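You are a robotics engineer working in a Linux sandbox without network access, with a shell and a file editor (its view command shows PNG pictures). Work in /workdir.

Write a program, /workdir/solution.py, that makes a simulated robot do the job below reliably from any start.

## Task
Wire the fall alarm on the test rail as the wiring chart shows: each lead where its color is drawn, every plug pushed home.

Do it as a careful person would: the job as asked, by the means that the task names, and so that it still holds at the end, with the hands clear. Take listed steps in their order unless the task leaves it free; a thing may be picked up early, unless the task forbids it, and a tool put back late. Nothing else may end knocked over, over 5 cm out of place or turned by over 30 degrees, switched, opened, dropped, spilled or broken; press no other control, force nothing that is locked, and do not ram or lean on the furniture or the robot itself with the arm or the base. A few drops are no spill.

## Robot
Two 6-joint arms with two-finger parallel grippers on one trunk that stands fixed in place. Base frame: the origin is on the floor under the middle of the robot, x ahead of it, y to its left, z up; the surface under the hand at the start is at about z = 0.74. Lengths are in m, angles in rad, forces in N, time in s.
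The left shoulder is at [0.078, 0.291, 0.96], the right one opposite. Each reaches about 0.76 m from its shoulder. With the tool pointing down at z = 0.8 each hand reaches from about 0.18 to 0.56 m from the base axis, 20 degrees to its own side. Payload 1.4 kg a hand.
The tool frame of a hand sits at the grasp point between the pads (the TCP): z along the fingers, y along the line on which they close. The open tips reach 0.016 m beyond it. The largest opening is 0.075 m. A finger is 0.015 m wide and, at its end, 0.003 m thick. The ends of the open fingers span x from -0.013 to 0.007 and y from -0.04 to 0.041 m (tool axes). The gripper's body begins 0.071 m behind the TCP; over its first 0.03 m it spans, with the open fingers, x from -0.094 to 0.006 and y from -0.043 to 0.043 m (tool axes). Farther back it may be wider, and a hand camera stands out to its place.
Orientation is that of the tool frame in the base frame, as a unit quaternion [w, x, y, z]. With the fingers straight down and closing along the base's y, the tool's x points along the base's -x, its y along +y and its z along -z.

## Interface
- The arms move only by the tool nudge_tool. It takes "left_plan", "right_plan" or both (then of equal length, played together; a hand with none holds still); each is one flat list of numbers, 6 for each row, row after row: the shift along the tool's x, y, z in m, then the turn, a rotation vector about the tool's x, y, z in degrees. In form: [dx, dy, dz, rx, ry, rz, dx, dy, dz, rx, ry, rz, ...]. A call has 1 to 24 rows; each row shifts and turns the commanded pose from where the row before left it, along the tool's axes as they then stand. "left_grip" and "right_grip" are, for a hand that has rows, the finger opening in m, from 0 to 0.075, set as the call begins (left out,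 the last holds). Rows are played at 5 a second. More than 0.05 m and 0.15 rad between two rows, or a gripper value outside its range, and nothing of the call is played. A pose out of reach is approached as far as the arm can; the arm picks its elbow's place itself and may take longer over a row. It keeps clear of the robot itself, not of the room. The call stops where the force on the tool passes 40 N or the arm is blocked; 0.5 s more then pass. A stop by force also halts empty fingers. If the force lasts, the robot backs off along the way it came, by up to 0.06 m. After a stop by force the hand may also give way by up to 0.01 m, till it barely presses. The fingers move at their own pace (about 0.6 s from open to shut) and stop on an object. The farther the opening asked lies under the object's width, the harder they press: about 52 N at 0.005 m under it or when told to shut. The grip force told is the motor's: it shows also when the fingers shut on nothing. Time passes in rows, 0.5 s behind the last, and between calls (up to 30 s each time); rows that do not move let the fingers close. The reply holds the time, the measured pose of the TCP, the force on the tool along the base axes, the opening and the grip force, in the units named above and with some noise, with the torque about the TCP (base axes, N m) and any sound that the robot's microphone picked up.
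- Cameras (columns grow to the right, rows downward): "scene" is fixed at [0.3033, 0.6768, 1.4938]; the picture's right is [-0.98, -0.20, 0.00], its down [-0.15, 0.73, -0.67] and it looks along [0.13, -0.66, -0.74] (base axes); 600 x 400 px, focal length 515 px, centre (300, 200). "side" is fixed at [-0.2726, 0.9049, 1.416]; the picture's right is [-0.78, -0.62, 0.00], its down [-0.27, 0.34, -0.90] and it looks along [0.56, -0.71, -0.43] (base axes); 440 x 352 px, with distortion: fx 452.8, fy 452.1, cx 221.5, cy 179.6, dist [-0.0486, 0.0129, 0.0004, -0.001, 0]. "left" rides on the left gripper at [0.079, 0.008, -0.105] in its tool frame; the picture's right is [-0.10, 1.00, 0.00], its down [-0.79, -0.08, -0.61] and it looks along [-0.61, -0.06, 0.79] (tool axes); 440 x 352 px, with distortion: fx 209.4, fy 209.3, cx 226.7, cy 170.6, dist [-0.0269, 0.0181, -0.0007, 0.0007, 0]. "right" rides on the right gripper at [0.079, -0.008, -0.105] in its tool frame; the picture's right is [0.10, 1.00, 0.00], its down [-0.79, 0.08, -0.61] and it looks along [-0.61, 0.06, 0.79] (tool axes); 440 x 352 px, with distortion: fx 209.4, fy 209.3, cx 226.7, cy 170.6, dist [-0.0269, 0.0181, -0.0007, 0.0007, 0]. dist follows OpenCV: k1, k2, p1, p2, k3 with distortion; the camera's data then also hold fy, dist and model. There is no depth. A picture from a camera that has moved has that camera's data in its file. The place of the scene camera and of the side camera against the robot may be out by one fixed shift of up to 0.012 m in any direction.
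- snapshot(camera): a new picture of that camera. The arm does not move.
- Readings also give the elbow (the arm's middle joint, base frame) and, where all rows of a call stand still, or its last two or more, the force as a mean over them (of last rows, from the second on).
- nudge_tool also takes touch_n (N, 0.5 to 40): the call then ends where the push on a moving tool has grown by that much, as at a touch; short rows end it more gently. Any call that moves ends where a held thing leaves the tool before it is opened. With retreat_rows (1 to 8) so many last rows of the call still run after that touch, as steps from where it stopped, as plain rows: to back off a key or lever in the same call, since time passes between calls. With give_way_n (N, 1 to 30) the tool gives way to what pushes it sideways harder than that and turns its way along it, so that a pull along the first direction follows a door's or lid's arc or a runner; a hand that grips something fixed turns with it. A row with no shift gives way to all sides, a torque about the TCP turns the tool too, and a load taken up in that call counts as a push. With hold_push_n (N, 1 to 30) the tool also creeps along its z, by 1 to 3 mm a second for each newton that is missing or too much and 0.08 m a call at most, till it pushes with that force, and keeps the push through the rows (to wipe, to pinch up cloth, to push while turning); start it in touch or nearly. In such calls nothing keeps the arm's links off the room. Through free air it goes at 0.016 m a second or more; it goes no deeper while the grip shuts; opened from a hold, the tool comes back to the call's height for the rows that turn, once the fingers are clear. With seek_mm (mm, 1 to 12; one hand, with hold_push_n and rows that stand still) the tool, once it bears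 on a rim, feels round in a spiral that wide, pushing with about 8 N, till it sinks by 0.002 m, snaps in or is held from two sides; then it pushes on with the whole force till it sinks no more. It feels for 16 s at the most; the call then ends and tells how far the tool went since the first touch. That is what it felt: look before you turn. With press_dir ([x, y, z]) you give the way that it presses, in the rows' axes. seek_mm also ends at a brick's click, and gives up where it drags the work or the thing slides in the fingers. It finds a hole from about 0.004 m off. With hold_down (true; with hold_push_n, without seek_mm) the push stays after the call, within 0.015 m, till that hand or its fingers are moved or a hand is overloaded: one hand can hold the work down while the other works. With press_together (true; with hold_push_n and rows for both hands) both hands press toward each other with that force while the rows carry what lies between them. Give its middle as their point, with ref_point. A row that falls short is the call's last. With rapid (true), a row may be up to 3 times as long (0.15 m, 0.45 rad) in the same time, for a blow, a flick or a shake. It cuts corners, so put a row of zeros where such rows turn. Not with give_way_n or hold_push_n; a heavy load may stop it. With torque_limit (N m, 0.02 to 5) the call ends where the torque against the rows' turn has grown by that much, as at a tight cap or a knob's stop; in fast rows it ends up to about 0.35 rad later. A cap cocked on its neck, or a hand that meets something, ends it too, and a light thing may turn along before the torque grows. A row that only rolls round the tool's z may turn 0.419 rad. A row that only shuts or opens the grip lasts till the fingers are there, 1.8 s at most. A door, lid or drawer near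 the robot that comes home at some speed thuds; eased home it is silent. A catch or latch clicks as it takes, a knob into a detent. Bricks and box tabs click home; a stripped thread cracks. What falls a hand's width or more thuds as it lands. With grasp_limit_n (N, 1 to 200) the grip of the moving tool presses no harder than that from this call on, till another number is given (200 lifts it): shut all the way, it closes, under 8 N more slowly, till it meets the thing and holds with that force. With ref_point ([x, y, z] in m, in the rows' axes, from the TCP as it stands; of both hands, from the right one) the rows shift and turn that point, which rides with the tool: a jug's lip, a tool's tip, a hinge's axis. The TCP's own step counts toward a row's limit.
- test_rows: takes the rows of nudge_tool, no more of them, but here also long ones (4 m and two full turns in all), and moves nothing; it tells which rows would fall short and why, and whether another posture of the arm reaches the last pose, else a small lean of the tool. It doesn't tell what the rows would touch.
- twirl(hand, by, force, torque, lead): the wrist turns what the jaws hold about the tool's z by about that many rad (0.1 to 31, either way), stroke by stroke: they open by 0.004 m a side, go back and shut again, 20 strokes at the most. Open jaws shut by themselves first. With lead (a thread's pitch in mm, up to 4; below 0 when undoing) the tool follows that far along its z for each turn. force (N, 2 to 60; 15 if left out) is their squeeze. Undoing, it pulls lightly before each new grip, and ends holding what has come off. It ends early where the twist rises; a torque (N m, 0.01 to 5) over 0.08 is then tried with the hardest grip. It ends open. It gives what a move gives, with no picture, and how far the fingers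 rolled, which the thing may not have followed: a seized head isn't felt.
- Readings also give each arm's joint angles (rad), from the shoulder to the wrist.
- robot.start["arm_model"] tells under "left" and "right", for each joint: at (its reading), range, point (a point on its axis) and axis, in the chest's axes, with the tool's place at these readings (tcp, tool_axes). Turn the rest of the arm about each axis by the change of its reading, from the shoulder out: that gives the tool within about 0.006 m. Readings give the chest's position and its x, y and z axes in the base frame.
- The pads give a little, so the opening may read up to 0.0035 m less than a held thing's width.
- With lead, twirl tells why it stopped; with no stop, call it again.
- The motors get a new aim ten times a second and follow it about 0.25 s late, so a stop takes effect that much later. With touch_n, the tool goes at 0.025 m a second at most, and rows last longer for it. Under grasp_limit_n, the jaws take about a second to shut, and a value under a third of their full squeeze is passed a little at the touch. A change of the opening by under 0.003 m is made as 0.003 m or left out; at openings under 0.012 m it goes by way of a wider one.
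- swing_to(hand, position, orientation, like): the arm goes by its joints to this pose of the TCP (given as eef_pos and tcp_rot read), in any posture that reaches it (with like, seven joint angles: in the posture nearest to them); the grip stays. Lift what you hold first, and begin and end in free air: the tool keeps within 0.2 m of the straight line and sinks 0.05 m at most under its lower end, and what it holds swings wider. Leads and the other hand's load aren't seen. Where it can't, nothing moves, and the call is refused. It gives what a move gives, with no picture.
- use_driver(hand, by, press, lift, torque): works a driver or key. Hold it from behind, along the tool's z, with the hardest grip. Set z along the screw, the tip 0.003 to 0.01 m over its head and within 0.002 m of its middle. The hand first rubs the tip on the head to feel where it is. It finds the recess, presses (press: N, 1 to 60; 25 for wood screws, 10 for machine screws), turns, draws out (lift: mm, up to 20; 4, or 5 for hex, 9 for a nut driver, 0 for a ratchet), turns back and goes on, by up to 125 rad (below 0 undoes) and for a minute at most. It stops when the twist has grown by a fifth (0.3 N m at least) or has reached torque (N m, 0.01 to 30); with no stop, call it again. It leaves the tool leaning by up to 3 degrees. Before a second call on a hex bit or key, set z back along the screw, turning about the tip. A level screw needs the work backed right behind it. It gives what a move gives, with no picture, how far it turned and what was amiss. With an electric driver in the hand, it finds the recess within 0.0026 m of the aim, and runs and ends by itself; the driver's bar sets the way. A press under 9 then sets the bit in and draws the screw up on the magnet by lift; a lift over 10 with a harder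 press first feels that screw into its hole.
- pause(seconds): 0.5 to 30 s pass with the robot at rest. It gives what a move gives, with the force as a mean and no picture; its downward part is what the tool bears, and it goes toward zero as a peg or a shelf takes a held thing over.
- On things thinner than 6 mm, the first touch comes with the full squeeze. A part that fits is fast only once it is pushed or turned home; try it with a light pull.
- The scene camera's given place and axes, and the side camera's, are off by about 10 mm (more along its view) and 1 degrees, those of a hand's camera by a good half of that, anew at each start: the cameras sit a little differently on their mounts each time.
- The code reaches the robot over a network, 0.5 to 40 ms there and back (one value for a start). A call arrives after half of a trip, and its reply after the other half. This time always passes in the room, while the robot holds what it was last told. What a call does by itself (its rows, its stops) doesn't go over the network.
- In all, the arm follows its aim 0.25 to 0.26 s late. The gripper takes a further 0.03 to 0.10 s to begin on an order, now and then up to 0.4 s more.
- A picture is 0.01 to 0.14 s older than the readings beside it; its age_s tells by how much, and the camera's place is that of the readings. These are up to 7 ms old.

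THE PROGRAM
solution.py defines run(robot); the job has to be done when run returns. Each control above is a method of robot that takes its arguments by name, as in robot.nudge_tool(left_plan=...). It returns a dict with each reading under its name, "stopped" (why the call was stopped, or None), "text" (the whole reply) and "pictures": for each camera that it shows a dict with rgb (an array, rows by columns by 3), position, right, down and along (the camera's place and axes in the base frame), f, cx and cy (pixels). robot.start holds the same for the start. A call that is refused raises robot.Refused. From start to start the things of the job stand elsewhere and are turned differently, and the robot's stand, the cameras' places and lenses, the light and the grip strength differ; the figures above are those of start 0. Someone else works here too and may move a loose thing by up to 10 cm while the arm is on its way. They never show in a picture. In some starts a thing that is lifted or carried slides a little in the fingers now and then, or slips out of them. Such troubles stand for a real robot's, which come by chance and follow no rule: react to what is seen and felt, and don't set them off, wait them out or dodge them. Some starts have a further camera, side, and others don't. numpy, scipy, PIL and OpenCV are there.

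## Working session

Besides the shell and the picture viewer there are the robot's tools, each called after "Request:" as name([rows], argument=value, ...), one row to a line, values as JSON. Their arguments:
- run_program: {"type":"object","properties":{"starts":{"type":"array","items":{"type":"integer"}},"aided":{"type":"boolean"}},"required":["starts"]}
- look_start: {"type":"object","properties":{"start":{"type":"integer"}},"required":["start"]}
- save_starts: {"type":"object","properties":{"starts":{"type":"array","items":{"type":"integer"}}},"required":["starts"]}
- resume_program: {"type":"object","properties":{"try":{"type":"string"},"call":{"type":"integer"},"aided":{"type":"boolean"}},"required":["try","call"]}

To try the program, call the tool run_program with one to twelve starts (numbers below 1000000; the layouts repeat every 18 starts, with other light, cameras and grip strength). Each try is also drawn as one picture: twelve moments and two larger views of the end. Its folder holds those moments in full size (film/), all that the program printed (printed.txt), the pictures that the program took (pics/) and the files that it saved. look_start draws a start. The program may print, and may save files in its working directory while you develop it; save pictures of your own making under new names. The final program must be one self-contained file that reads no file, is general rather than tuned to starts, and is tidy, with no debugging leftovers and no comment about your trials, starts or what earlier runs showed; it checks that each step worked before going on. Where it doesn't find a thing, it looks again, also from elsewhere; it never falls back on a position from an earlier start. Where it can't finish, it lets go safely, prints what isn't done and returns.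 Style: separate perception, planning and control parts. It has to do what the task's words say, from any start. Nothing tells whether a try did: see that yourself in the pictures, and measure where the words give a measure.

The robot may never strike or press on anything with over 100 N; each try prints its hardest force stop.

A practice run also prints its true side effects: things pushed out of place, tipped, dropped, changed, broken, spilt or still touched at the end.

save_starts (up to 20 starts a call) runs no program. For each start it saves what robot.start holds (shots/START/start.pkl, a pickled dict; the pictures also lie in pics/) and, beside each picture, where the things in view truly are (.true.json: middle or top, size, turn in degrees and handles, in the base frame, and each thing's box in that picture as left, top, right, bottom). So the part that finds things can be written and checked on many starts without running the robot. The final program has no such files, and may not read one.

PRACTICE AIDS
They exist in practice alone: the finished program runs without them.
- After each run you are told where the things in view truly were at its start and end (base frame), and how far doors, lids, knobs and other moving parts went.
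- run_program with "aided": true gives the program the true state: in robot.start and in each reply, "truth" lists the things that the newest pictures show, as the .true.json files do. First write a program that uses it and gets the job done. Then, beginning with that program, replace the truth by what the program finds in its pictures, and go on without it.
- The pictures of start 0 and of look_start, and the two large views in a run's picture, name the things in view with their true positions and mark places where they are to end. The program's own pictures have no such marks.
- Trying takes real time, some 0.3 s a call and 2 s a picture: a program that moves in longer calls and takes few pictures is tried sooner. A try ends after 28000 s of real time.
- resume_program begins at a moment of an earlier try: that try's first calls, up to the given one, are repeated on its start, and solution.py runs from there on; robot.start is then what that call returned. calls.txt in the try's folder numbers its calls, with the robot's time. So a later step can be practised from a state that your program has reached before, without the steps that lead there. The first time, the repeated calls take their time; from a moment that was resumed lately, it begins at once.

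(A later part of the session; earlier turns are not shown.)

```bash
cd /workdir; cat src/p1_geometry.py src/p5_planning.py src/p6_control.py
```

```text
"""Wire the fall alarm on the test rail as its wiring chart shows.

The marks printed on the rail's units serve as a gauge: each picture of a hand camera that shows
some of them tells where that hand really is. Every plug is found on the table, picked up, measured
in the fingers, lined up with its socket, pushed home and checked.

Parts: known shapes, geometry, perception, planning, control, the job.
"""
import itertools
from collections import Counter
from dataclasses import dataclass

import cv2
import numpy as np
S = np.r_[[1e3] * 3, [57.3] * 3]  #DBG
def log(*a): pass  #DBG

# ======================================================================================
# Known shapes (m)
# ======================================================================================

HANDS = ("left", "right")
TABLE_Z = 0.74

# Rail frame: origin in the middle of the row of sockets, x into the units, y to the left, z up.
SOCKET_HEIGHT = 0.0395
SOCKET_Y = np.array([365, 270, 156, 110, 64, -64, -110, -156, -280, -405]) / 1000
# Units: middle y, width, top.
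UNITS = np.array([[365, 70, 52], [270, 70, 52], [110, 156, 82], [-110, 156, 82],
                  [-280, 80, 52], [-405, 90, 52]]) / 1000
# Dark marks on the units' fronts: y, z, half width, half height. The sockets come first.
MARKS = np.vstack([
    [[y, 0, 0.0035, 0.0035] for y in SOCKET_Y],
    np.array([
        [366.0, 41.3, 10.2, 3.8], [365.1, 30.1, 20.7, 3.8], [365.8, 16.3, 11.2, 4.1],
        [269.3, 41.3, 17.6, 3.8], [270.3, 30.0, 20.7, 3.8], [270.8, 16.3, 11.2, 4.1],
        [156.5, 67.6, 21.0, 6.6], [86.3, 68.2, 41.1, 6.6], [109.6, 43.6, 48.0, 9.2],
        [157.1, 16.1, 11.2, 4.1], [108.8, 16.2, 18.4, 4.1], [65.4, 15.5, 14.8, 4.1],
        [-85.8, 68.1, 44.2, 6.9], [-154.8, 68.4, 20.7, 6.9], [-110.7, 44.0, 33.5, 10.0],
        [-63.6, 15.9, 12.0, 4.1], [-111.2, 16.1, 16.6, 4.1], [-156.7, 16.3, 19.2, 4.1],
        [-279.9, 41.3, 17.1, 4.1], [-279.7, 30.0, 17.1, 4.1], [-278.4, 15.9, 19.7, 4.1],
        [-404.2, 41.4, 26.1, 4.1], [-404.2, 30.1, 16.1, 4.1], [-404.3, 16.2, 13.0, 4.1],
    ]) / 1000])
PRINT_DEPTH = 0.0005            # the print lies this far behind the sockets' mouths
# Where the chart draws the sockets, as shares of the way from the first to the last.
CHART_SPACING = np.array([0, 0.128, 0.277, 0.337, 0.398, 0.560, 0.620, 0.680, 0.842, 1])

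# Plug frame: origin in the middle of the body, x along the pin.
BODY_LENGTH, BODY_WIDTH, BODY_EDGE = 0.032, 0.015, 0.003
TAIL_LENGTH, TAIL_RADII = 0.010, (0.005, 0.0023)
PIN_RADIUS = 0.0032
PIN_LENGTH = {"blue": 0.030, "green": 0.030, "yellow": 0.030, "red": 0.030, "black": 0.010}
HUES = {"blue": (45, 100, 190), "green": (45, 135, 60), "yellow": (230, 195, 40), "red": (200, 40, 38)}

# Sections of a finger in the tool frame: z, near x, far x, thickness.
FINGER = np.array([[16, 6.0, -6, 2.7], [-8, 6.4, -24, 6.9], [-43, 6.7, -51, 21], [-56, 6.8, -90, 25.5]]) / 1000
FINGER_TIP = np.array([0, 0, 0.016])
WIDE_OPEN = 0.075


# ======================================================================================
# Geometry
# ======================================================================================

def turn(vector):
    """Rotation matrix of a rotation vector."""
    return cv2.Rodrigues(np.asarray(vector, float))[0]


def turn_vector(rotation):
    """Rotation vector of a rotation matrix."""
    axis = (rotation - rotation.T)[[2, 0, 1], [1, 2, 0]] / 2
    sine, cosine = np.linalg.norm(axis), (np.trace(rotation) - 1) / 2
    if sine > 1e-6:
        return axis * np.arctan2(sine, cosine) / sine
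    return axis if cosine > 0 else cv2.Rodrigues(rotation)[0].ravel()


def pose(rotation=None, position=(0, 0, 0)):
    matrix = np.eye(4)
    if rotation is not None:
        matrix[:3, :3] = rotation
    matrix[:3, 3] = position
    return matrix


def shift(*position):
    return pose(None, position)


def spin(x=0.0, y=0.0, z=0.0):
    """Pose turned about z, then the new y, then the new x (degrees)."""
    x, y, z = np.radians([x, y, z])
    return pose(turn([0, 0, z]) @ turn([0, y, 0]) @ turn([x, 0, 0]))


def step(six):
    """Pose of a shift and a rotation vector."""
    return pose(turn(six[3:]), six[:3])


def inverse(matrix):
    return pose(matrix[:3, :3].T, -matrix[:3, :3].T @ matrix[:3, 3])


def difference(start, end):
    """The step, in the axes of start, that leads from start to end."""
    change = inverse(start) @ end
    return np.r_[change[:3, 3], turn_vector(change[:3, :3])]


def place(matrix, points):
    return np.asarray(points) @ matrix[:3, :3].T + matrix[:3, 3]


def distance(first, second):
    return np.linalg.norm(first[:3, 3] - second[:3, 3])


def heading(matrix):
    """Direction of the x axis on the table, in degrees."""
    return np.degrees(np.arctan2(matrix[1, 0], matrix[0, 0]))


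def upright(matrix):
    """The same place and x axis, with the y axis level."""
    return shift(*matrix[:3, 3]) @ spin(z=heading(matrix), y=-np.degrees(np.arcsin(matrix[2, 0])))


def wrap(degrees):
    return (degrees + 180) % 360 - 180


def squared_up(columns):
    left, _, right = np.linalg.svd(np.array(columns, float).T)
    return left @ right


def quaternion_turn(quaternion):
    w, vector = quaternion[0], np.array(quaternion[1:], float)
    sine = np.linalg.norm(vector)
    return turn(vector * 2 * np.arctan2(sine, w) / max(sine, 1e-12))


def jacobian(function, x, value, size=1e-5):
    return np.array([(function(x + size * unit) - value) / size for unit in np.eye(len(x))]).T


def fit(residuals, start, mean, covariance, rounds=6, outlier=2.0):
    """Robust least squares under a Gaussian prior; gives the estimate and its covariance."""
    x, prior = np.array(start, float), np.linalg.inv(covariance)
    for _ in range(rounds):
        value = residuals(x)
        slope = jacobian(residuals, x, value)
        weighted = slope.T / (1 + (value / outlier) ** 2)
        covariance = np.linalg.inv(weighted @ slope + prior)
        change = covariance @ (weighted @ value + prior @ (x - mean))
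        x -= change
        if np.abs(change).max() < 2e-5:
            break
    return x, covariance


class Chain:
    """Kinematics of one arm, as its motors tell them."""

    JOINTS = [0, 1, 3, 4, 5, 6]
    LINK_MASSES = np.array([1.2, 1.0, 0.45, 0.4, 0.75])

    def __init__(self, start, hand):
        model = start["arm_model"][hand]
        chest = pose(squared_up(start["chest axes"]), start["chest position"])
        self.zero = np.array(model["at"])[self.JOINTS]
        self.low, self.high = np.array(model["range"])[self.JOINTS].T
        self.points = place(chest, np.array(model["point"])[self.JOINTS])
        axes = np.array(model["axis"])[self.JOINTS] @ chest[:3, :3].T
        self.axes = axes / np.linalg.norm(axes, axis=1, keepdims=True)
        self.tool = chest @ pose(squared_up(model["tool_axes"]), model["tcp"])

    def walk(self, joints):
        """Tool pose, and a point and the direction of each joint's axis."""
        rotation, origin = np.eye(3), np.zeros(3)
        points, axes = np.empty((6, 3)), np.empty((6, 3))
        for i, angle in enumerate(joints - self.zero):
            points[i], axes[i] = rotation @ self.points[i] + origin, rotation @ self.axes[i]
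            rotation = rotation @ turn(self.axes[i] * angle)
            origin = points[i] - rotation @ self.points[i]
        return pose(rotation, origin) @ self.tool, points, axes

    def forward(self, joints):
        return self.walk(joints)[0]

    def slopes(self, joints):
        """Tool pose and its Jacobian in base axes."""
        tool, points, axes = self.walk(joints)
        return tool, np.vstack([np.cross(axes, tool[:3, 3] - points).T, axes.T])

    def solve(self, goal, joints, margin=0.0):
        """Joint angles for a tool pose, sought from the given ones, and whether they reach it."""
        scale = np.array([1, 1, 1, 0.2, 0.2, 0.2])
        for _ in range(25):
            tool, slope = self.slopes(joints)
            error = scale * np.r_[goal[:3, 3] - tool[:3, 3], turn_vector(goal[:3, :3] @ tool[:3, :3].T)]
            if np.linalg.norm(error) < 2e-5:
                break
            slope *= scale[:, None]
            change = np.linalg.solve(slope.T @ slope + 2e-5 * np.eye(6), slope.T @ error)
            change *= min(1.0, 0.5 / np.abs(change).max())
            before, joints = joints, np.clip(joints + change, self.low + margin, self.high - margin)
            if np.abs(joints - before).max() < 1e-4:
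                break
        return joints, np.linalg.norm(error) < 5e-4

    def weight_torques(self, joints):
        tool, points, axes = self.walk(joints)
        middles = np.array([(points[1] + points[2]) / 2, (points[2] + points[3]) / 2, points[4], points[5],
                            place(tool, [-0.035, 0, -0.11])])
        levers = np.array([self.LINK_MASSES[max(i - 1, 0):] @ (middles[max(i - 1, 0):] - points[i])
                           for i in range(6)])
        return 9.81 * (axes[:, 1] * levers[:, 0] - axes[:, 0] * levers[:, 1])


def ring(x, radius, count=8):
    angles = np.arange(count) * 2 * np.pi / count
    return np.c_[np.full(count, x), radius * np.cos(angles), radius * np.sin(angles)]


def corners(low, high):
    return np.array(list(itertools.product(*zip(low, high))), float)


def plug_parts():
    """The coloured parts of a plug, each as the corners of a convex solid: body and tail."""
    half = np.array([BODY_LENGTH, BODY_WIDTH, BODY_WIDTH]) / 2
    outward = corners([0, 0, 0], [1, 1, 1])[1:]
    reaches = half - BODY_EDGE + BODY_EDGE * outward / np.linalg.norm(outward, axis=1, keepdims=True)
    body = np.vstack([corners(-reach, reach) for reach in reaches])
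    tail = np.vstack([ring(-half[0], TAIL_RADII[0]), ring(-half[0] - TAIL_LENGTH, TAIL_RADII[1])])
    return [body, tail]


def pin_part(colour):
    return np.vstack([ring(BODY_LENGTH / 2 + x, PIN_RADIUS) for x in (0, PIN_LENGTH[colour])])


def finger_parts(opening, sides=(1, -1)):
    """The fingers as convex solids in the tool frame."""
    parts = []
    for side in sides:
        inner = opening / 2
        sections = [np.array([[near, side * inner, z], [far, side * inner, z],
                              [near, side * (inner + thick), z], [far, side * (inner + min(thick, 0.004)), z]])
                    for z, near, far, thick in FINGER]
        parts += [np.vstack(pair) for pair in zip(sections, sections[1:])]
    return parts


def palm_parts(opening):
    """What lies behind the fingers: their feet, the slide and the motor."""
    reach = opening / 2 + 0.03
    return [corners([-0.094, -reach, -0.072], [0.010, reach, -0.052]),
            corners([-0.098, -0.046, -0.092], [0.012, 0.046, -0.056]),
            corners([-0.098, -0.035, -0.20], [-0.008, 0.035, -0.09])]


# ======================================================================================
# Planning
# ======================================================================================

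PICK_OPENING = 0.027
WORK_TILT = 40          # the fingers point forward by this much, so that the palm passes over the units
HOVER = 0.045           # height above a grasp from which the hand looks and comes down
CARRY_Z = 0.818         # a plug carried this high passes over the seated ones
RUN_IN = 0.055          # length of the straight way to a socket's mouth
LEAD_REACH = 0.30       # how far from its seated mate a plug may be put down


def hand_pose(position, yaw=0.0, tilt=0.0, lean=0.0):
    """Tool pose with the fingers down, tilted toward the heading and leaning about it (degrees)."""
    return shift(*position) @ spin(z=yaw) @ spin(x=lean) @ spin(y=-tilt) @ spin(y=180)


def hand_points(opening):
    """Points on the outside of the fingers, the palm and the camera (tool frame)."""
    zs = np.linspace(FINGER[-1, 0], FINGER[0, 0], 10)
    near, far, thick = (np.interp(zs, FINGER[::-1, 0], FINGER[::-1, column]) for column in (1, 2, 3))
    fingers = [np.c_[x, side * (opening / 2 + y), zs] for side in (1, -1)
               for x, y in ((near, thick), ((near + far) / 2, 0.6 * thick), (far, np.minimum(thick, 0.004)))]
    palm = [ring(z, 1.0, 16)[:, [1, 2, 0]] * [0.051, 0.045, 1] + [-0.044, 0, 0] for z in (-0.066, -0.09, -0.12, -0.16)]
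    camera = corners([0.059, -0.026, -0.128], [0.099, 0.026, -0.088])
    return np.vstack(fingers + palm + [camera])


def plug_points(colour):
    half = np.array([BODY_LENGTH, BODY_WIDTH, BODY_WIDTH]) / 2
    return np.vstack([corners(-half, half), [half[0] + PIN_LENGTH[colour], 0, 0]])


def box_distance(points, low, high):
    """Least distance of points from a box; below zero where some are inside."""
    beyond = np.maximum(np.subtract(low, points), np.subtract(points, high))
    return (np.linalg.norm(np.maximum(beyond, 0), axis=-1) + np.minimum(beyond.max(-1), 0)).min()


@dataclass(frozen=True)
class Grip:
    """A way to take a lying plug by its sides."""
    hand: str
    tilt: float = WORK_TILT
    lean: float = 0.0
    flip: float = 0.0       # 180 where the fingers point at the plug's tail

    @property
    def fit_for_work(self):
        return self.tilt == WORK_TILT and not self.flip

    def tool(self, plug, opening, height=0.0):
        """Tool pose with the fingertips round the plug and just clear of the table, or that much farther back."""
        frame = upright(plug) @ spin(z=self.flip) @ spin(x=self.lean)
        tool = hand_pose([0.001, 0, 0], tilt=self.tilt) @ shift(*-FINGER_TIP)
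        half = np.array([FINGER[0, 1], opening / 2 + FINGER[0, 3], 0])
        lowest = place(frame @ tool, FINGER_TIP + corners(-half, half))[:, 2].min()
        gap = 0.0025 * max(1 - abs(self.lean) / 20, 0.2)
        return frame @ shift(0, 0, height + (plug[2, 3] - BODY_WIDTH / 2 + gap - lowest) / frame[2, 2]) @ tool


class Planner:
    """Chooses plugs, grips, resting places and routes."""

    UNIT_DEPTH = 0.07
    DOME = ([0.005, -0.305, 0], [0.055, -0.255, 0.09])
    STAND = ([-0.3, -0.45, 0.0], [0.17, 0.45, 0.92])

    def __init__(self, calibration, bench):
        self.calibration, self.bench = calibration, bench

    def clearance(self, points):
        """Least distance of points from the units, the seated plugs and the robot's stand."""
        boxes = [([0, middle - width / 2, -0.05], [self.UNIT_DEPTH, middle + width / 2, top])
                 for middle, width, top in UNITS] + [self.DOME]
        boxes += [([-BODY_LENGTH - TAIL_LENGTH, SOCKET_Y[index] - 0.008, -0.008], [0, SOCKET_Y[index] + 0.008, 0.008])
                  for index in self.bench.seated]
        low, high = np.array(boxes).transpose(1, 0, 2)[:, :, None]
        return min(box_distance(place(inverse(self.calibration.rail()), points), low, high),
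                   box_distance(points, *self.STAND))

    def reach(self, hand, tool, margin=0.06):
        """Joint angles for a tool pose well inside the arm's range, or None."""
        joints, reached = self.calibration.joints_for(hand, tool, self.calibration.chains[hand].zero, margin)
        return joints if reached and joints[2] > 0.85 else None

    # ---- which plug, which hand ----

    def next_job(self, wiring, setbacks):
        """The plug and socket to join next: plugs near the rail first, before seated ones hang over them."""
        to_rail = inverse(self.calibration.rail())

        def cost(job):
            plug, socket = job
            others = [place(to_rail, other.pose[:3, 3]) for other in self.bench.lying if other is not plug]
            covered = sum(np.clip(1.6 + x / 0.08, 0, 1) * np.clip(2 - abs(y - SOCKET_Y[socket]) / 0.035, 0, 1)
                          for x, y, _ in others)
            return (-10 * place(to_rail, plug.pose[:3, 3])[0] + 0.5 * covered + 2 * doubt(plug)
                    + 0.5 * distance(plug.pose, self.bench.socket(socket)) + 0.4 * setbacks[plug.colour])

        return min(((plug, socket) for plug in self.bench.lying for socket, colour in enumerate(wiring)
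                    if colour == plug.colour and socket not in self.bench.seated), key=cost, default=None)

    def plugging_hands(self, socket):
        """The hands that can push a plug into this socket, the nearer one first."""
        hands = HANDS if self.bench.socket(socket)[1, 3] > 0 else HANDS[::-1]
        tool = self.bench.home(socket) @ hand_pose([-0.009, 0, 0.011], tilt=WORK_TILT)
        return [hands[0]] + [hand for hand in hands[1:] if self.reach(hand, tool) is not None]

    def can_push(self, hand, held, socket):
        """Whether a hand can push the plug home as it now holds it."""
        tool = self.bench.home(socket) @ inverse(held.pose)
        return (held.pose[2, 0] > 0 and self.reach(hand, tool, 0.03) is not None
                and self.clearance(place(tool, hand_points(BODY_WIDTH))) > 0.001
                and place(tool, hand_points(BODY_WIDTH))[:, 2].min() > TABLE_Z + 0.005)

    def grip_room(self, grip, plug):
        """How much room the hand has as it takes the plug this way; far below zero where it is out of reach."""
        tools = [grip.tool(plug, PICK_OPENING, height) for height in (0, HOVER / 2, HOVER)]
        room = self.clearance(np.vstack([place(tool, hand_points(PICK_OPENING)) for tool in tools]))
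        if room > -0.01 and all(self.reach(grip.hand, tool) is not None for tool in tools[::2]):
            return room
        return -1.0

    def choose_grip(self, plug, hands, direct=True):
        """The best grip on a plug, if possible one in which one of these hands can push it in at once."""
        def cost(grip):
            ready = direct and grip.fit_for_work and grip.hand in hands
            return (abs(grip.lean) / 8) ** 2 / 2 + (0 if ready else 3 + grip.flip / 60 + abs(grip.tilt - 20) / 80)

        grips = [Grip(*choice) for choice in itertools.product(
            dict.fromkeys([*hands, *HANDS]), (WORK_TILT, 20, 0), (0, 6, -6, 12, -12, 17, -17, 22, -22, 28, -28), (0, 180))]
        best, least = None, np.inf
        for grip in sorted(grips, key=cost):
            if cost(grip) >= least:
                break
            room = self.grip_room(grip, plug.pose)
            total = cost(grip) + (max(0.006 - room, 0) / 0.0015) ** 2
            if room > -0.002 and total < least:
                best, least = grip, total
        return best

    def resting_place(self, hand, tool, held, taker):
        """Where a hand can lay its plug so that the taker finds it easy to pick up for pushing in."""
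        rail, plug = self.calibration.rail(), Plug(held.colour, tool @ held.pose)
        plug.pose = shift(*plug.pose[:2, 3], LYING_Z) @ spin(z=heading(plug.pose))
        mates = [self.bench.home(index) for index, colour in self.bench.seated.items() if colour == plug.colour]
        mates = mates or [other.pose for other in self.bench.lying if other.colour == plug.colour]

        def cost(rest):
            crowd = sum(max(1 - distance(rest, other.pose) / 0.08, 0) for other in self.bench.lying)
            stretch = sum(max(distance(rest, mate) - LEAD_REACH, 0) for mate in mates)
            return (3 * distance(rest, plug.pose) + abs(wrap(heading(rest) - heading(plug.pose))) / 200
                    + abs(heading(rest)) / 150 + 6 * crowd + 40 * stretch)

        rests = [shift(*place(rail, [x, y, 0])[:2], LYING_Z) @ spin(z=angle) for x in (-0.085, -0.11, -0.14, -0.17)
                 for y in np.arange(-0.42, 0.4, 0.03) for angle in range(-180, 180, 15)]
        second_best = None
        for rest in sorted(rests, key=cost)[:600]:
            tool = rest @ inverse(held.pose)
            if (self.clearance(place(tool, hand_points(PICK_OPENING))) > 0.012
                    and all(self.reach(hand, shift(0, 0, height) @ tool) is not None for height in (0, HOVER))):
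                if all(self.grip_room(Grip(taker), rest @ spin(z=swing)) > 0.006 for swing in (-25, 25)):
                    return rest
                if second_best is None:
                    second_best = rest
        return plug.pose if second_best is None else second_best

    # ---- routes ----

    def straight(self, hand, start, end):
        """Joint path on which the TCP runs straight between two postures."""
        first, last = (self.calibration.tool(hand, joints) for joints in (start, end))
        count = int(np.ceil(max(distance(first, last) / 0.04, np.abs(end - start).max() / 0.2, 1)))
        path = []
        for share in np.arange(1, count) / count:
            joints = start + (end - start) * share
            tool = self.calibration.tool(hand, joints)
            tool[:3, 3] = first[:3, 3] + (last[:3, 3] - first[:3, 3]) * share
            on_line, reached = self.calibration.joints_for(hand, tool, joints)
            path.append(on_line if reached else joints)
        return path + [end]

    def route(self, hand, start, goal, points):
        """Joint path to a tool pose that keeps these points of the hand clear of the rail and the table."""
        def solve(tool):
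            return self.calibration.joints_for(hand, tool, self.calibration.chains[hand].zero)[0]

        def room(postures):
            swept = np.vstack([place(self.calibration.tool(hand, joints), points) for joints in postures])
            return min(self.clearance(swept), swept[:, 2].min() - TABLE_Z - 0.035)

        ends, end = [self.calibration.tool(hand, start), goal], solve(goal)
        wanted = min(0.018, room([start, end]) - 0.002)
        best = None
        for back, rise in ((0, None), (0, 0.0), (0.03, 0.0), (0, 0.04), (0.05, 0.04), (0.02, 0.09), (0.02, 0.15)):
            top = max(tool[2, 3] for tool in ends) + (rise or 0)
            vias = [] if rise is None else [solve(shift(-back, 0, top - tool[2, 3]) @ tool) for tool in ends]
            stops = [start, *vias, end]
            path = [joints for pair in zip(stops, stops[1:]) for joints in self.straight(hand, *pair)]
            found = room([between for a, b in zip([start] + path, path) for between in ((a + b) / 2, b)])
            if best is None or found > best[0]:
                best = found, path
            if found >= wanted:
                break
        return best[1]


# ======================================================================================
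# Control
# ======================================================================================

class Arm:
    """Moves one arm along joint paths and makes up for the friction of its soft joints."""

    SLACK = np.radians([0.15, 0.85, 0.6, 0.85, 0.6, 0.55])     # how far each joint trails its command
    FINE = np.radians([0.03, 0.04, 0.05, 0.08, 0.1, 0.15])    # smaller errors of a joint are left alone
    JERK = np.radians([0.05, 0.12, 0.12, 0.17, 0.2, 0.25])    # how far a sticking joint may miss a small step
    STIFFNESS = np.array([80, 80, 80, 10, 10, 10])            # N m / rad
    LASTING_FORCE = 21                                        # a harder push is soon stopped as blocked
    MAX_ROWS = 24

    def __init__(self, robot, hand, calibration):
        self.robot, self.hand, self.calibration = robot, hand, calibration
        self.chain = calibration.chains[hand]
        self.side = np.zeros(6)         # the way each joint was last driven
        self.snapped = False            # whether a catch has been heard to take
        self.read(robot.start)
        self.commanded = self.joints    # where the last move left the command

    def read(self, reply):
        joints = np.array(reply[f"{self.hand}_joint angles"])[Chain.JOINTS]
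        tool, slope = self.chain.slopes(joints)
        slope, rounding = slope[:3], np.array(reply[f"{self.hand}_eef_pos"]) - tool[:3, 3]
        self.joints = joints + slope.T @ np.linalg.solve(slope @ slope.T + 0.04 * np.eye(3), rounding)
        self.width = reply[f"{self.hand}_grip_width"]
        self.force = np.array(reply.get(f"{self.hand}_mean force", reply[f"{self.hand}_wrist_force"]))  #DBG
        self.reply = reply  #DBG

    def tool(self):
        return self.calibration.tool(self.hand, self.joints)

    def joints_for(self, tool):
        return self.calibration.joints_for(self.hand, tool, self.joints)[0]

    def command(self):
        """The joints' present command in free air, as the readings tell it."""
        return self.joints + self.SLACK * self.side

    def rows(self, start, end, pace):
        """The rows that lead the command from one set of joint angles to another."""
        for count in itertools.count(1):
            poses = [self.chain.forward(start + (end - start) * i / count) for i in range(count + 1)]
            rows = np.array([difference(a, b) for a, b in zip(poses, poses[1:])])
            if np.linalg.norm(rows[:, :3], axis=1).max() < pace and np.linalg.norm(rows[:, 3:], axis=1).max() < 0.14:
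                return list(rows)

    def play(self, commands, pace=0.04, still=4, opening=None):
        """Lead the command through these joint angles, the first being where it stands. False if stopped."""
        rows = [row for pair in zip(commands, commands[1:]) for row in self.rows(*pair, pace)] + [np.zeros(6)] * still
        grip = {} if opening is None else {f"{self.hand}_grip": float(opening)}
        for first in range(0, len(rows), self.MAX_ROWS):
            plan = np.array(rows[first:first + self.MAX_ROWS]) * np.repeat([1, 180 / np.pi], 3)
            reply = self.robot.nudge_tool(**{f"{self.hand}_plan": plan.ravel().tolist()}, **grip)
            self.read(reply)
            self.snapped |= any(sound in str(reply.get("heard")) for sound in ("snap", "click"))
            if reply.get("heard"): log("   heard", reply["heard"])  #DBG
            if reply["stopped"]:
                log("   STOP", self.hand, reply["stopped"][:70], self.force)  #DBG
                self.side, self.commanded = np.zeros(6), self.joints
                return False
        self.commanded = commands[-1]
        return True

    def follow(self, path, **options):
        """Bring the joints along a path of joint angles. False if stopped."""
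        commands, aim = [self.command()], self.joints
        for joints in path:
            moves = np.abs(joints - aim) > self.FINE
            self.side = np.where(moves, np.sign(joints - aim), self.side)
            aim = np.where(moves, joints, aim)
            commands.append(aim + self.SLACK * self.side)
        return self.play(commands, **options)

    def line(self, goal, start=None):
        """Joint path of a straight move of the true tool."""
        start = self.tool() if start is None else start
        span = difference(start, goal)
        count = int(np.ceil(max(np.linalg.norm(span[:3]) / 0.025, np.linalg.norm(span[3:]) / 0.1, 1e-9)))
        path = [self.joints]
        for i in range(count):
            path.append(self.calibration.joints_for(self.hand, start @ step(span * (i + 1) / count), path[-1])[0])
        return path[1:]

    def small_step(self, goal, point, tolerances):
        """Joint angles that best bring a frame on the tool to its goal, sparing joints that would jerk."""
        frame = self.tool() @ point
        _, points, axes = self.chain.walk(self.joints)
        slope = np.vstack([np.cross(axes, frame[:3, 3] - points) @ frame[:3, :3], axes @ frame[:3, :3]]).reshape(2, 6, 3)
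        slope = np.hstack(slope).T / tolerances[:, None]
        error = difference(frame, goal) / tolerances
        best = error @ error, np.zeros(6)
        for used in map(np.array, itertools.product((False, True), repeat=6)):
            change = np.linalg.pinv(slope * used) @ error
            jerk = self.JERK * used * np.where(change * self.side > 0, 1, 2)
            cost = ((slope @ change - error) ** 2).sum() + ((slope * jerk) ** 2).sum()
            best = min(best, (cost, change), key=lambda entry: entry[0])
        return self.joints + best[1]

    def stroke(self, point, direction, feed, force):
        """Feed a point of the tool along a direction against a resistance of up to this force.

        The soft wrist takes up the whole force first, and the stiff joints then sweep from behind to
        ahead. The other way round, the push would pass beside the pin and wedge it.
        """
        tool, points, axes = self.chain.walk(self.calibration.true_joints(self.hand, self.joints))
        brace = np.cross(axes, place(tool, point) - points) @ direction * force / self.STIFFNESS
        advances = np.linspace(-0.004, feed + 0.005, 10 if force <= self.LASTING_FORCE else 3)
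        path = [self.joints_for(shift(*advance * direction) @ self.tool()) for advance in (*advances, feed / 2)]
        change = path[-2] - path[0]
        self.side = np.where(np.abs(change) > self.FINE, np.sign(change), 0)
        sweep = [joints + self.SLACK * self.side + brace for joints in path[:-1]]
        self.play([self.commanded, *sweep, path[-1]], still=2)

    def relax(self):
        """Stop pressing on what the tool touches."""
        self.play([self.commanded, self.joints], still=0)
        self.side = np.zeros(6)

    def grip(self, opening):
        return self.play([self.commanded], still=3, opening=opening)

    def picture(self):
        return View(self.hand, self.robot.snapshot(camera=self.hand)["pictures"][self.hand], self.joints, self.width)
```

```bash
cd /workdir; cat src/p7_job.py
```

```text
class Failure(Exception):
    """A step did not work; the text says why."""


class Moved(Failure):
    """A plug does not lie as it was last seen."""


class Worker:
    """One arm with its camera, and what it can do with a plug."""

    # Where the pin aims, beside and above the socket's middle, on each try.
    AIMS = np.array([[0, 0], [0, 0], [0, 2], [0, -2], [2, 0], [-2, 0]]) / 1000
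    FORCES = (6, 20, 20, 26, 31, 35)        # N, stroke after stroke
    TOLERANCES = np.r_[0.003, 0.0007, 0.0007, np.radians([3, 1, 1])]

    def __init__(self, arm, bench, planner):
        self.arm, self.hand, self.bench, self.planner = arm, arm.hand, bench, planner
        self.calibration = arm.calibration
        self.held = None        # the plug in the fingers, in the tool frame

    # ---- moving and looking ----

    def travel(self, goal, opening=None):
        """Go to a tool pose by a way through free air."""
        points = hand_points(max(self.arm.width, opening or 0))
        if self.held:
            points = np.vstack([points, place(self.held.pose, plug_points(self.held.colour))])
        for _ in range(2):
            if self.arm.follow(self.planner.route(self.hand, self.arm.joints, goal, points), opening=opening, still=5):
                return
            self.check_grip()
        raise Failure(f"the {self.hand} arm is blocked")

    def move(self, goal, **options):
        """Go straight to a tool pose."""
        if not self.arm.follow(self.arm.line(goal), **options):
            self.check_grip()
            raise Failure(f"the {self.hand} arm was stopped")

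    def look(self):
        view, blockers = self.arm.picture(), self.bench.blockers()
        if self.held:
            blockers.append((plug_parts() + [pin_part(self.held.colour)], self.arm.tool() @ self.held.pose))
        before = self.arm.tool()  #DBG
        self.calibration.locate(view, blockers)
        log("   look", self.hand, len(view.marks), difference(before, self.arm.tool()) * S)  #DBG
        return view

    def check_grip(self):
        if self.held and self.arm.width < BODY_WIDTH - 0.004:
            self.held = None
            raise Failure("the plug has slipped out")

    def check_held(self):
        """Measure the plug in the fingers anew."""
        self.check_grip()
        before = self.held  #DBG
        self.held = measure_held(self.look(), self.held)
        log("   held", difference(before.pose, self.held.pose) * S, "misfit %.2f width %.4f" % (self.held.misfit, self.arm.width))  #DBG

    def tip_from(self, frame):
        """Where the tip of the held plug is, as a step from a frame."""
        return difference(frame, self.arm.tool() @ tip_of(self.held))

    def tool_for(self, tip):
        return tip @ inverse(tip_of(self.held))

    # ---- picking up and laying down ----

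    def pick_up(self, plug, grip):
        """Take a lying plug and lift it."""
        self.travel(grip.tool(plug.pose, PICK_OPENING, HOVER), PICK_OPENING)
        view = self.look()
        self.bench.note(view)
        seen = self.bench.nearest(plug, 0.015)
        if seen is None or abs(wrap(heading(seen.pose) - heading(plug.pose))) > 12:
            raise Moved("the plug is no longer where it was")
        self.bench.forget(seen)
        plug = self.take(seen, grip, view)
        self.move(grip.tool(plug.pose, PICK_OPENING, CARRY_Z - LYING_Z), pace=0.02)
        self.check_held()

    def take(self, guess, grip, view):
        """Come down on a plug, watching it on the way, and close the fingers. Gives it as it lay."""
        views, above = [view], self.arm.tool()
        try:
            for height, pace in ((0.02, 0.01), (0, 0.004)):
                self.move(grip.tool(self.triangulate(views, guess).pose, PICK_OPENING, height), pace=pace)
                views.append(self.look())
            plug = self.triangulate(views, guess)
            sink = self.arm.tool()[2, 3] - grip.tool(plug.pose, BODY_WIDTH)[2, 3]
            log("   hand off", (inverse(plug.pose) @ self.arm.tool() - inverse(plug.pose) @ grip.tool(plug.pose, PICK_OPENING))[:3, 3] * 1e3)  #DBG
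            if sink > 0.0015:
                self.move(shift(0, 0, -min(sink, 0.004)) @ self.arm.tool(), still=2)
            held = Plug(plug.colour, between_pads(inverse(self.arm.tool()) @ plug.pose))
            self.arm.grip(0)
            log("   closed %.4f" % self.arm.width, held.pose[:3, 3] * 1e3)  #DBG
            if not BODY_WIDTH - 0.003 < self.arm.width < BODY_WIDTH:
                raise Failure("the fingers did not close flat on the plug")
        except Failure:
            self.arm.grip(PICK_OPENING)
            self.move(above, pace=0.02)
            self.bench.note(self.look())
            raise
        self.held = held
        return plug

    def triangulate(self, views, guess):
        for view in views:
            self.calibration.settle(view)
        plug = fit_edges(views, guess, [0.004, 0.004, 0.003 if len(views) > 1 else 0, 0.03, 0.02, 0.1])
        log("   lying", difference(guess.pose, plug.pose) * S, "misfit %.2f" % plug.misfit)  #DBG
        return plug

    def lay_down(self, rest):
        """Put the held plug down on the table."""
        log("  lay down at", place(inverse(self.calibration.rail()), rest[:3, 3]) * 1e3, heading(rest))  #DBG
        self.travel(shift(0, 0, CARRY_Z - LYING_Z) @ rest @ inverse(self.held.pose))
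        self.check_held()
        tool = rest @ inverse(self.held.pose)
        lowest = place(tool, hand_points(PICK_OPENING))[:, 2].min()
        tool = shift(0, 0, max(TABLE_Z + 0.002 - lowest, 0.001)) @ tool
        self.move(shift(0, 0, 0.015) @ tool, pace=0.015, still=0)
        self.move(tool, pace=0.004)
        self.bench.lying.append(Plug(self.held.colour, rest, 0.1, 0.5))
        self.let_go(shift(0, 0, HOVER + 0.015))

    def let_go(self, away):
        """Open the fingers, shift the hand away and look at what it has left."""
        self.held = None
        self.arm.grip(PICK_OPENING)
        self.move(away @ self.arm.tool(), pace=0.02)
        view = self.look()
        self.bench.note(view)
        return view

    # ---- plugging in ----

    def plug_in(self, socket):
        """Carry the held plug to its socket, push it home and let go."""
        mouth = self.bench.socket(socket)
        self.travel(self.tool_for(shift(0, 0, CARRY_Z - mouth[2, 3]) @ mouth @ shift(-RUN_IN, 0, 0)))
        for aim in self.AIMS:
            self.check_held()
            if not self.planner.can_push(self.hand, self.held, socket):
                raise Failure("the plug has moved in the fingers")
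            self.line_up(socket, aim)
            if self.push(socket):
                return self.leave(socket)
            self.draw_back(socket)
        raise Failure("the plug does not find its socket")

    def line_up(self, socket, aim):
        """Lead the pin along the socket's axis, measuring and correcting, until its tip has entered."""
        def mouth(depth):
            return self.bench.socket(socket) @ shift(depth, *aim)

        self.move(self.tool_for(mouth(-RUN_IN)), pace=0.02, still=0)
        self.move(self.tool_for(mouth(-0.028)), pace=0.012)
        log("   at -28", self.tip_from(mouth(0)) * S)  #DBG
        for depth, look in ((-0.019, True), (-0.012, False), (-0.007, True), (-0.004, False), (-0.003, False), (-0.002, False)):
            if look:
                self.check_held()
            error = self.tip_from(mouth(0))
            if error[0] > -0.008 and np.hypot(*error[1:3]) < 0.0008:
                break
            self.arm.follow([self.arm.small_step(mouth(depth), tip_of(self.held), self.TOLERANCES)], pace=0.004, still=3)
            log("   at", depth, self.tip_from(mouth(0)) * S, self.arm.side)  #DBG
        self.check_grip()
        entered = min(0.008, PIN_LENGTH[self.held.colour] / 2)
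        self.arm.follow([self.arm.small_step(mouth(entered), tip_of(self.held), self.TOLERANCES)], pace=0.0012, still=1)
        log("   entered", self.tip_from(mouth(0)) * S, self.arm.force)  #DBG

    def push(self, socket):
        """Push the pin in, harder from stroke to stroke. False where it has missed the hole."""
        mouth, length = self.bench.socket(socket), PIN_LENGTH[self.held.colour]
        self.arm.snapped = False
        for force in self.FORCES:
            feed = np.clip(length + 0.002 - self.tip_from(mouth)[0], 0.004, 0.012)
            self.arm.stroke(self.held.pose[:3, 3], mouth[:3, 0], feed, force)
            log("   push", force, self.tip_from(mouth) * S, self.arm.force, self.arm.reply[self.hand + "_moment"])  #DBG
            if self.arm.snapped:
                break
            self.check_grip()
            if self.tip_from(mouth)[0] < 0.002 + length / 4:
                return False
        return True

    def draw_back(self, socket):
        """Take the pin back from a socket, out of it if need be."""
        mouth = self.bench.socket(socket)
        for force in (4, 12, 20, 20, 26):
            if self.tip_from(mouth)[0] > 0.004:
                self.arm.stroke(self.held.pose[:3, 3], -mouth[:3, 0], 0.012, force)
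        self.arm.relax()
        self.move(shift(*-mouth[:3, 0] * (RUN_IN + self.tip_from(mouth)[0])) @ self.arm.tool(), pace=0.01)

    def leave(self, socket):
        """Let go of a plug in a socket, and see whether it is home."""
        colour, snapped = self.held.colour, self.arm.snapped
        self.arm.relax()
        self.check_held()  #DBG
        self.bench.seated[socket] = colour
        view = self.let_go(shift(-0.012, 0, HOVER))
        gap = measure_seated(view, colour, self.bench.home(socket), view.gripper_mask(0))
        log("  left", socket, "snapped" if snapped else "NOT SNAPPED", gap)  #DBG


# ======================================================================================
# The job
# ======================================================================================

class Job:
    """Finds the rail, the chart and the plugs, and then joins one plug after the other to its socket."""

    SIDE = {"left": 1, "right": -1}
    # Places of the TCP: x, y to the hand's own side, z, tilt.
    PARKED = (0.27, 0.42, 1.0, 0)
    LOOKOUTS = [(0.34, 0.15, 0.93, 25), (0.34, 0.04, 0.93, 25), (0.29, 0.10, 0.92, 0),
                (0.29, 0.33, 0.92, 0), (0.34, 0.32, 0.93, 25)]
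    WIDE_SEARCH = dict(reach=(0.14, 0.04), depths=np.arange(-0.07, 0.071, 0.01), rolls=(-4, -2, 0, 2, 4),
                       yaws=(-8, -4, 0, 4, 8))
    NARROW_SEARCH = dict(reach=(0.02, 0.02), depths=(-0.01, 0, 0.01), rolls=(-1.5, 0, 1.5), yaws=(0,))

    def __init__(self, robot):
        self.calibration = Calibration(robot.start, {hand: Chain(robot.start, hand) for hand in HANDS})
        self.bench = Bench(self.calibration)
        self.planner = Planner(self.calibration, self.bench)
        self.workers = {hand: Worker(Arm(robot, hand, self.calibration), self.bench, self.planner) for hand in HANDS}
        self.wiring = None
        self.parked = set()
        self.setbacks = Counter()

    def lookout(self, hand, x, y, z, tilt):
        return hand_pose([x, self.SIDE[hand] * y, z], tilt=tilt)

    def park(self, hand):
        if hand not in self.parked:
            self.workers[hand].travel(self.lookout(hand, *self.PARKED))
            self.parked.add(hand)

    def use(self, hand):
        """The worker of this hand, with the other one out of its way."""
        self.park(HANDS[1 - HANDS.index(hand)])
        self.parked.discard(hand)
        return self.workers[hand]

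    # ---- getting to know the bench ----

    def survey(self):
        """Gauge both arms on the rail, read the chart and find the plugs."""
        views = []
        for hand in HANDS:
            worker, own = self.use(hand), []
            for lookout in self.LOOKOUTS:
                worker.move(self.lookout(hand, *lookout), opening=WIDE_OPEN, still=5)
                own.append(worker.arm.picture())
            self.calibration.find_mount(own)
            located = 0
            for view in sorted(own, key=lambda view: -view.read_pose[0, 2]):
                search = (self.WIDE_SEARCH, self.NARROW_SEARCH, self.NARROW_SEARCH, None)[min(located, 3)]
                located += self.calibration.locate(view, search=search)
            log("survey", hand, [len(view.marks) for view in own], self.calibration.state[:4] * 1000)  #DBG
            if located < 2:
                raise Failure(f"the {hand} hand's camera does not find the rail")
            self.wiring = self.wiring or self.find_wiring(worker)
            views += own
        if not self.wiring:
            raise Failure("the wiring chart cannot be read")
        for view in views:
            self.calibration.settle(view)
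            self.bench.note(view)

    def find_wiring(self, worker):
        for y, z, tilt in ((0.12, 1.02, 46), (0.03, 1.0, 52), (0.2, 1.04, 42)):
            worker.travel(self.lookout(worker.hand, self.calibration.rail()[0, 3] - 0.08, y, z, tilt))
            wiring = read_chart(worker.look(), self.calibration.rail())
            log("chart", wiring)  #DBG
            if wiring:
                return wiring
        return None

    def search_table(self):
        """Look over the table until a plug that is still to be joined shows."""
        for hand in sorted(HANDS, key=lambda hand: hand in self.parked):
            for lookout in self.LOOKOUTS:
                worker = self.use(hand)
                worker.travel(self.lookout(hand, *lookout), WIDE_OPEN)
                self.bench.note(worker.look())
                if self.planner.next_job(self.wiring, self.setbacks):
                    return

    def inspect(self):
        """Look at every socket once more. True if all the plugs are home."""
        for hand in sorted(HANDS, key=lambda hand: hand in self.parked):
            worker, rail = self.use(hand), self.calibration.rail()
            for y in (0.11, 0.32):
                worker.travel(hand_pose(place(rail, [-0.06, self.SIDE[hand] * y, 0.13]), tilt=10), WIDE_OPEN)
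                view = worker.look()
                for socket in np.flatnonzero(abs(SOCKET_Y - self.SIDE[hand] * y) < 0.1):
                    measure_seated(view, self.wiring[socket], self.bench.home(socket), view.gripper_mask(0))
        return True

    # ---- the whole ----

    def join(self, plug, socket):
        """One step toward getting this plug into this socket."""
        hands = self.planner.plugging_hands(socket)
        grip = self.planner.choose_grip(plug, hands)
        log("JOIN", plug.colour, socket, place(inverse(self.calibration.rail()), plug.pose[:3, 3]) * 1e3, "%.0f" % heading(plug.pose), grip and tuple(vars(grip).values()), "t=%.0f" % max(w.arm.reply["clock"] for w in self.workers.values()))  #DBG
        if grip is None:
            self.bench.forget(plug)
            raise Failure("the plug is out of reach")
        worker = self.use(grip.hand)
        try:
            worker.pick_up(plug, grip)
            if grip.hand in hands and self.planner.can_push(grip.hand, worker.held, socket):
                worker.plug_in(socket)
        finally:
            if worker.held:
                worker.lay_down(self.planner.resting_place(worker.hand, worker.arm.tool(), worker.held, hands[0]))

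    def work(self):
        self.survey()
        for _ in range(45):
            if len(self.bench.seated) == len(SOCKET_Y) and self.inspect():
                return
            if not self.planner.next_job(self.wiring, self.setbacks):
                self.search_table()
            job = self.planner.next_job(self.wiring, self.setbacks)
            if job is None:
                raise Failure("a plug cannot be found")
            try:
                self.join(*job)
            except Failure as failure:
                log("FAILURE", failure)  #DBG
                self.setbacks[job[0].colour] += not isinstance(failure, Moved)


def run(robot):
    job = Job(robot)
    try:
        job.work()
    except Failure as failure:
        print("Not done:", failure)
    for hand in HANDS:
        job.park(hand)
    print("seated", len(job.bench.seated), dict(job.setbacks), "t=%.0f" % max(w.arm.reply["clock"] for w in job.workers.values()))  #DBG
```

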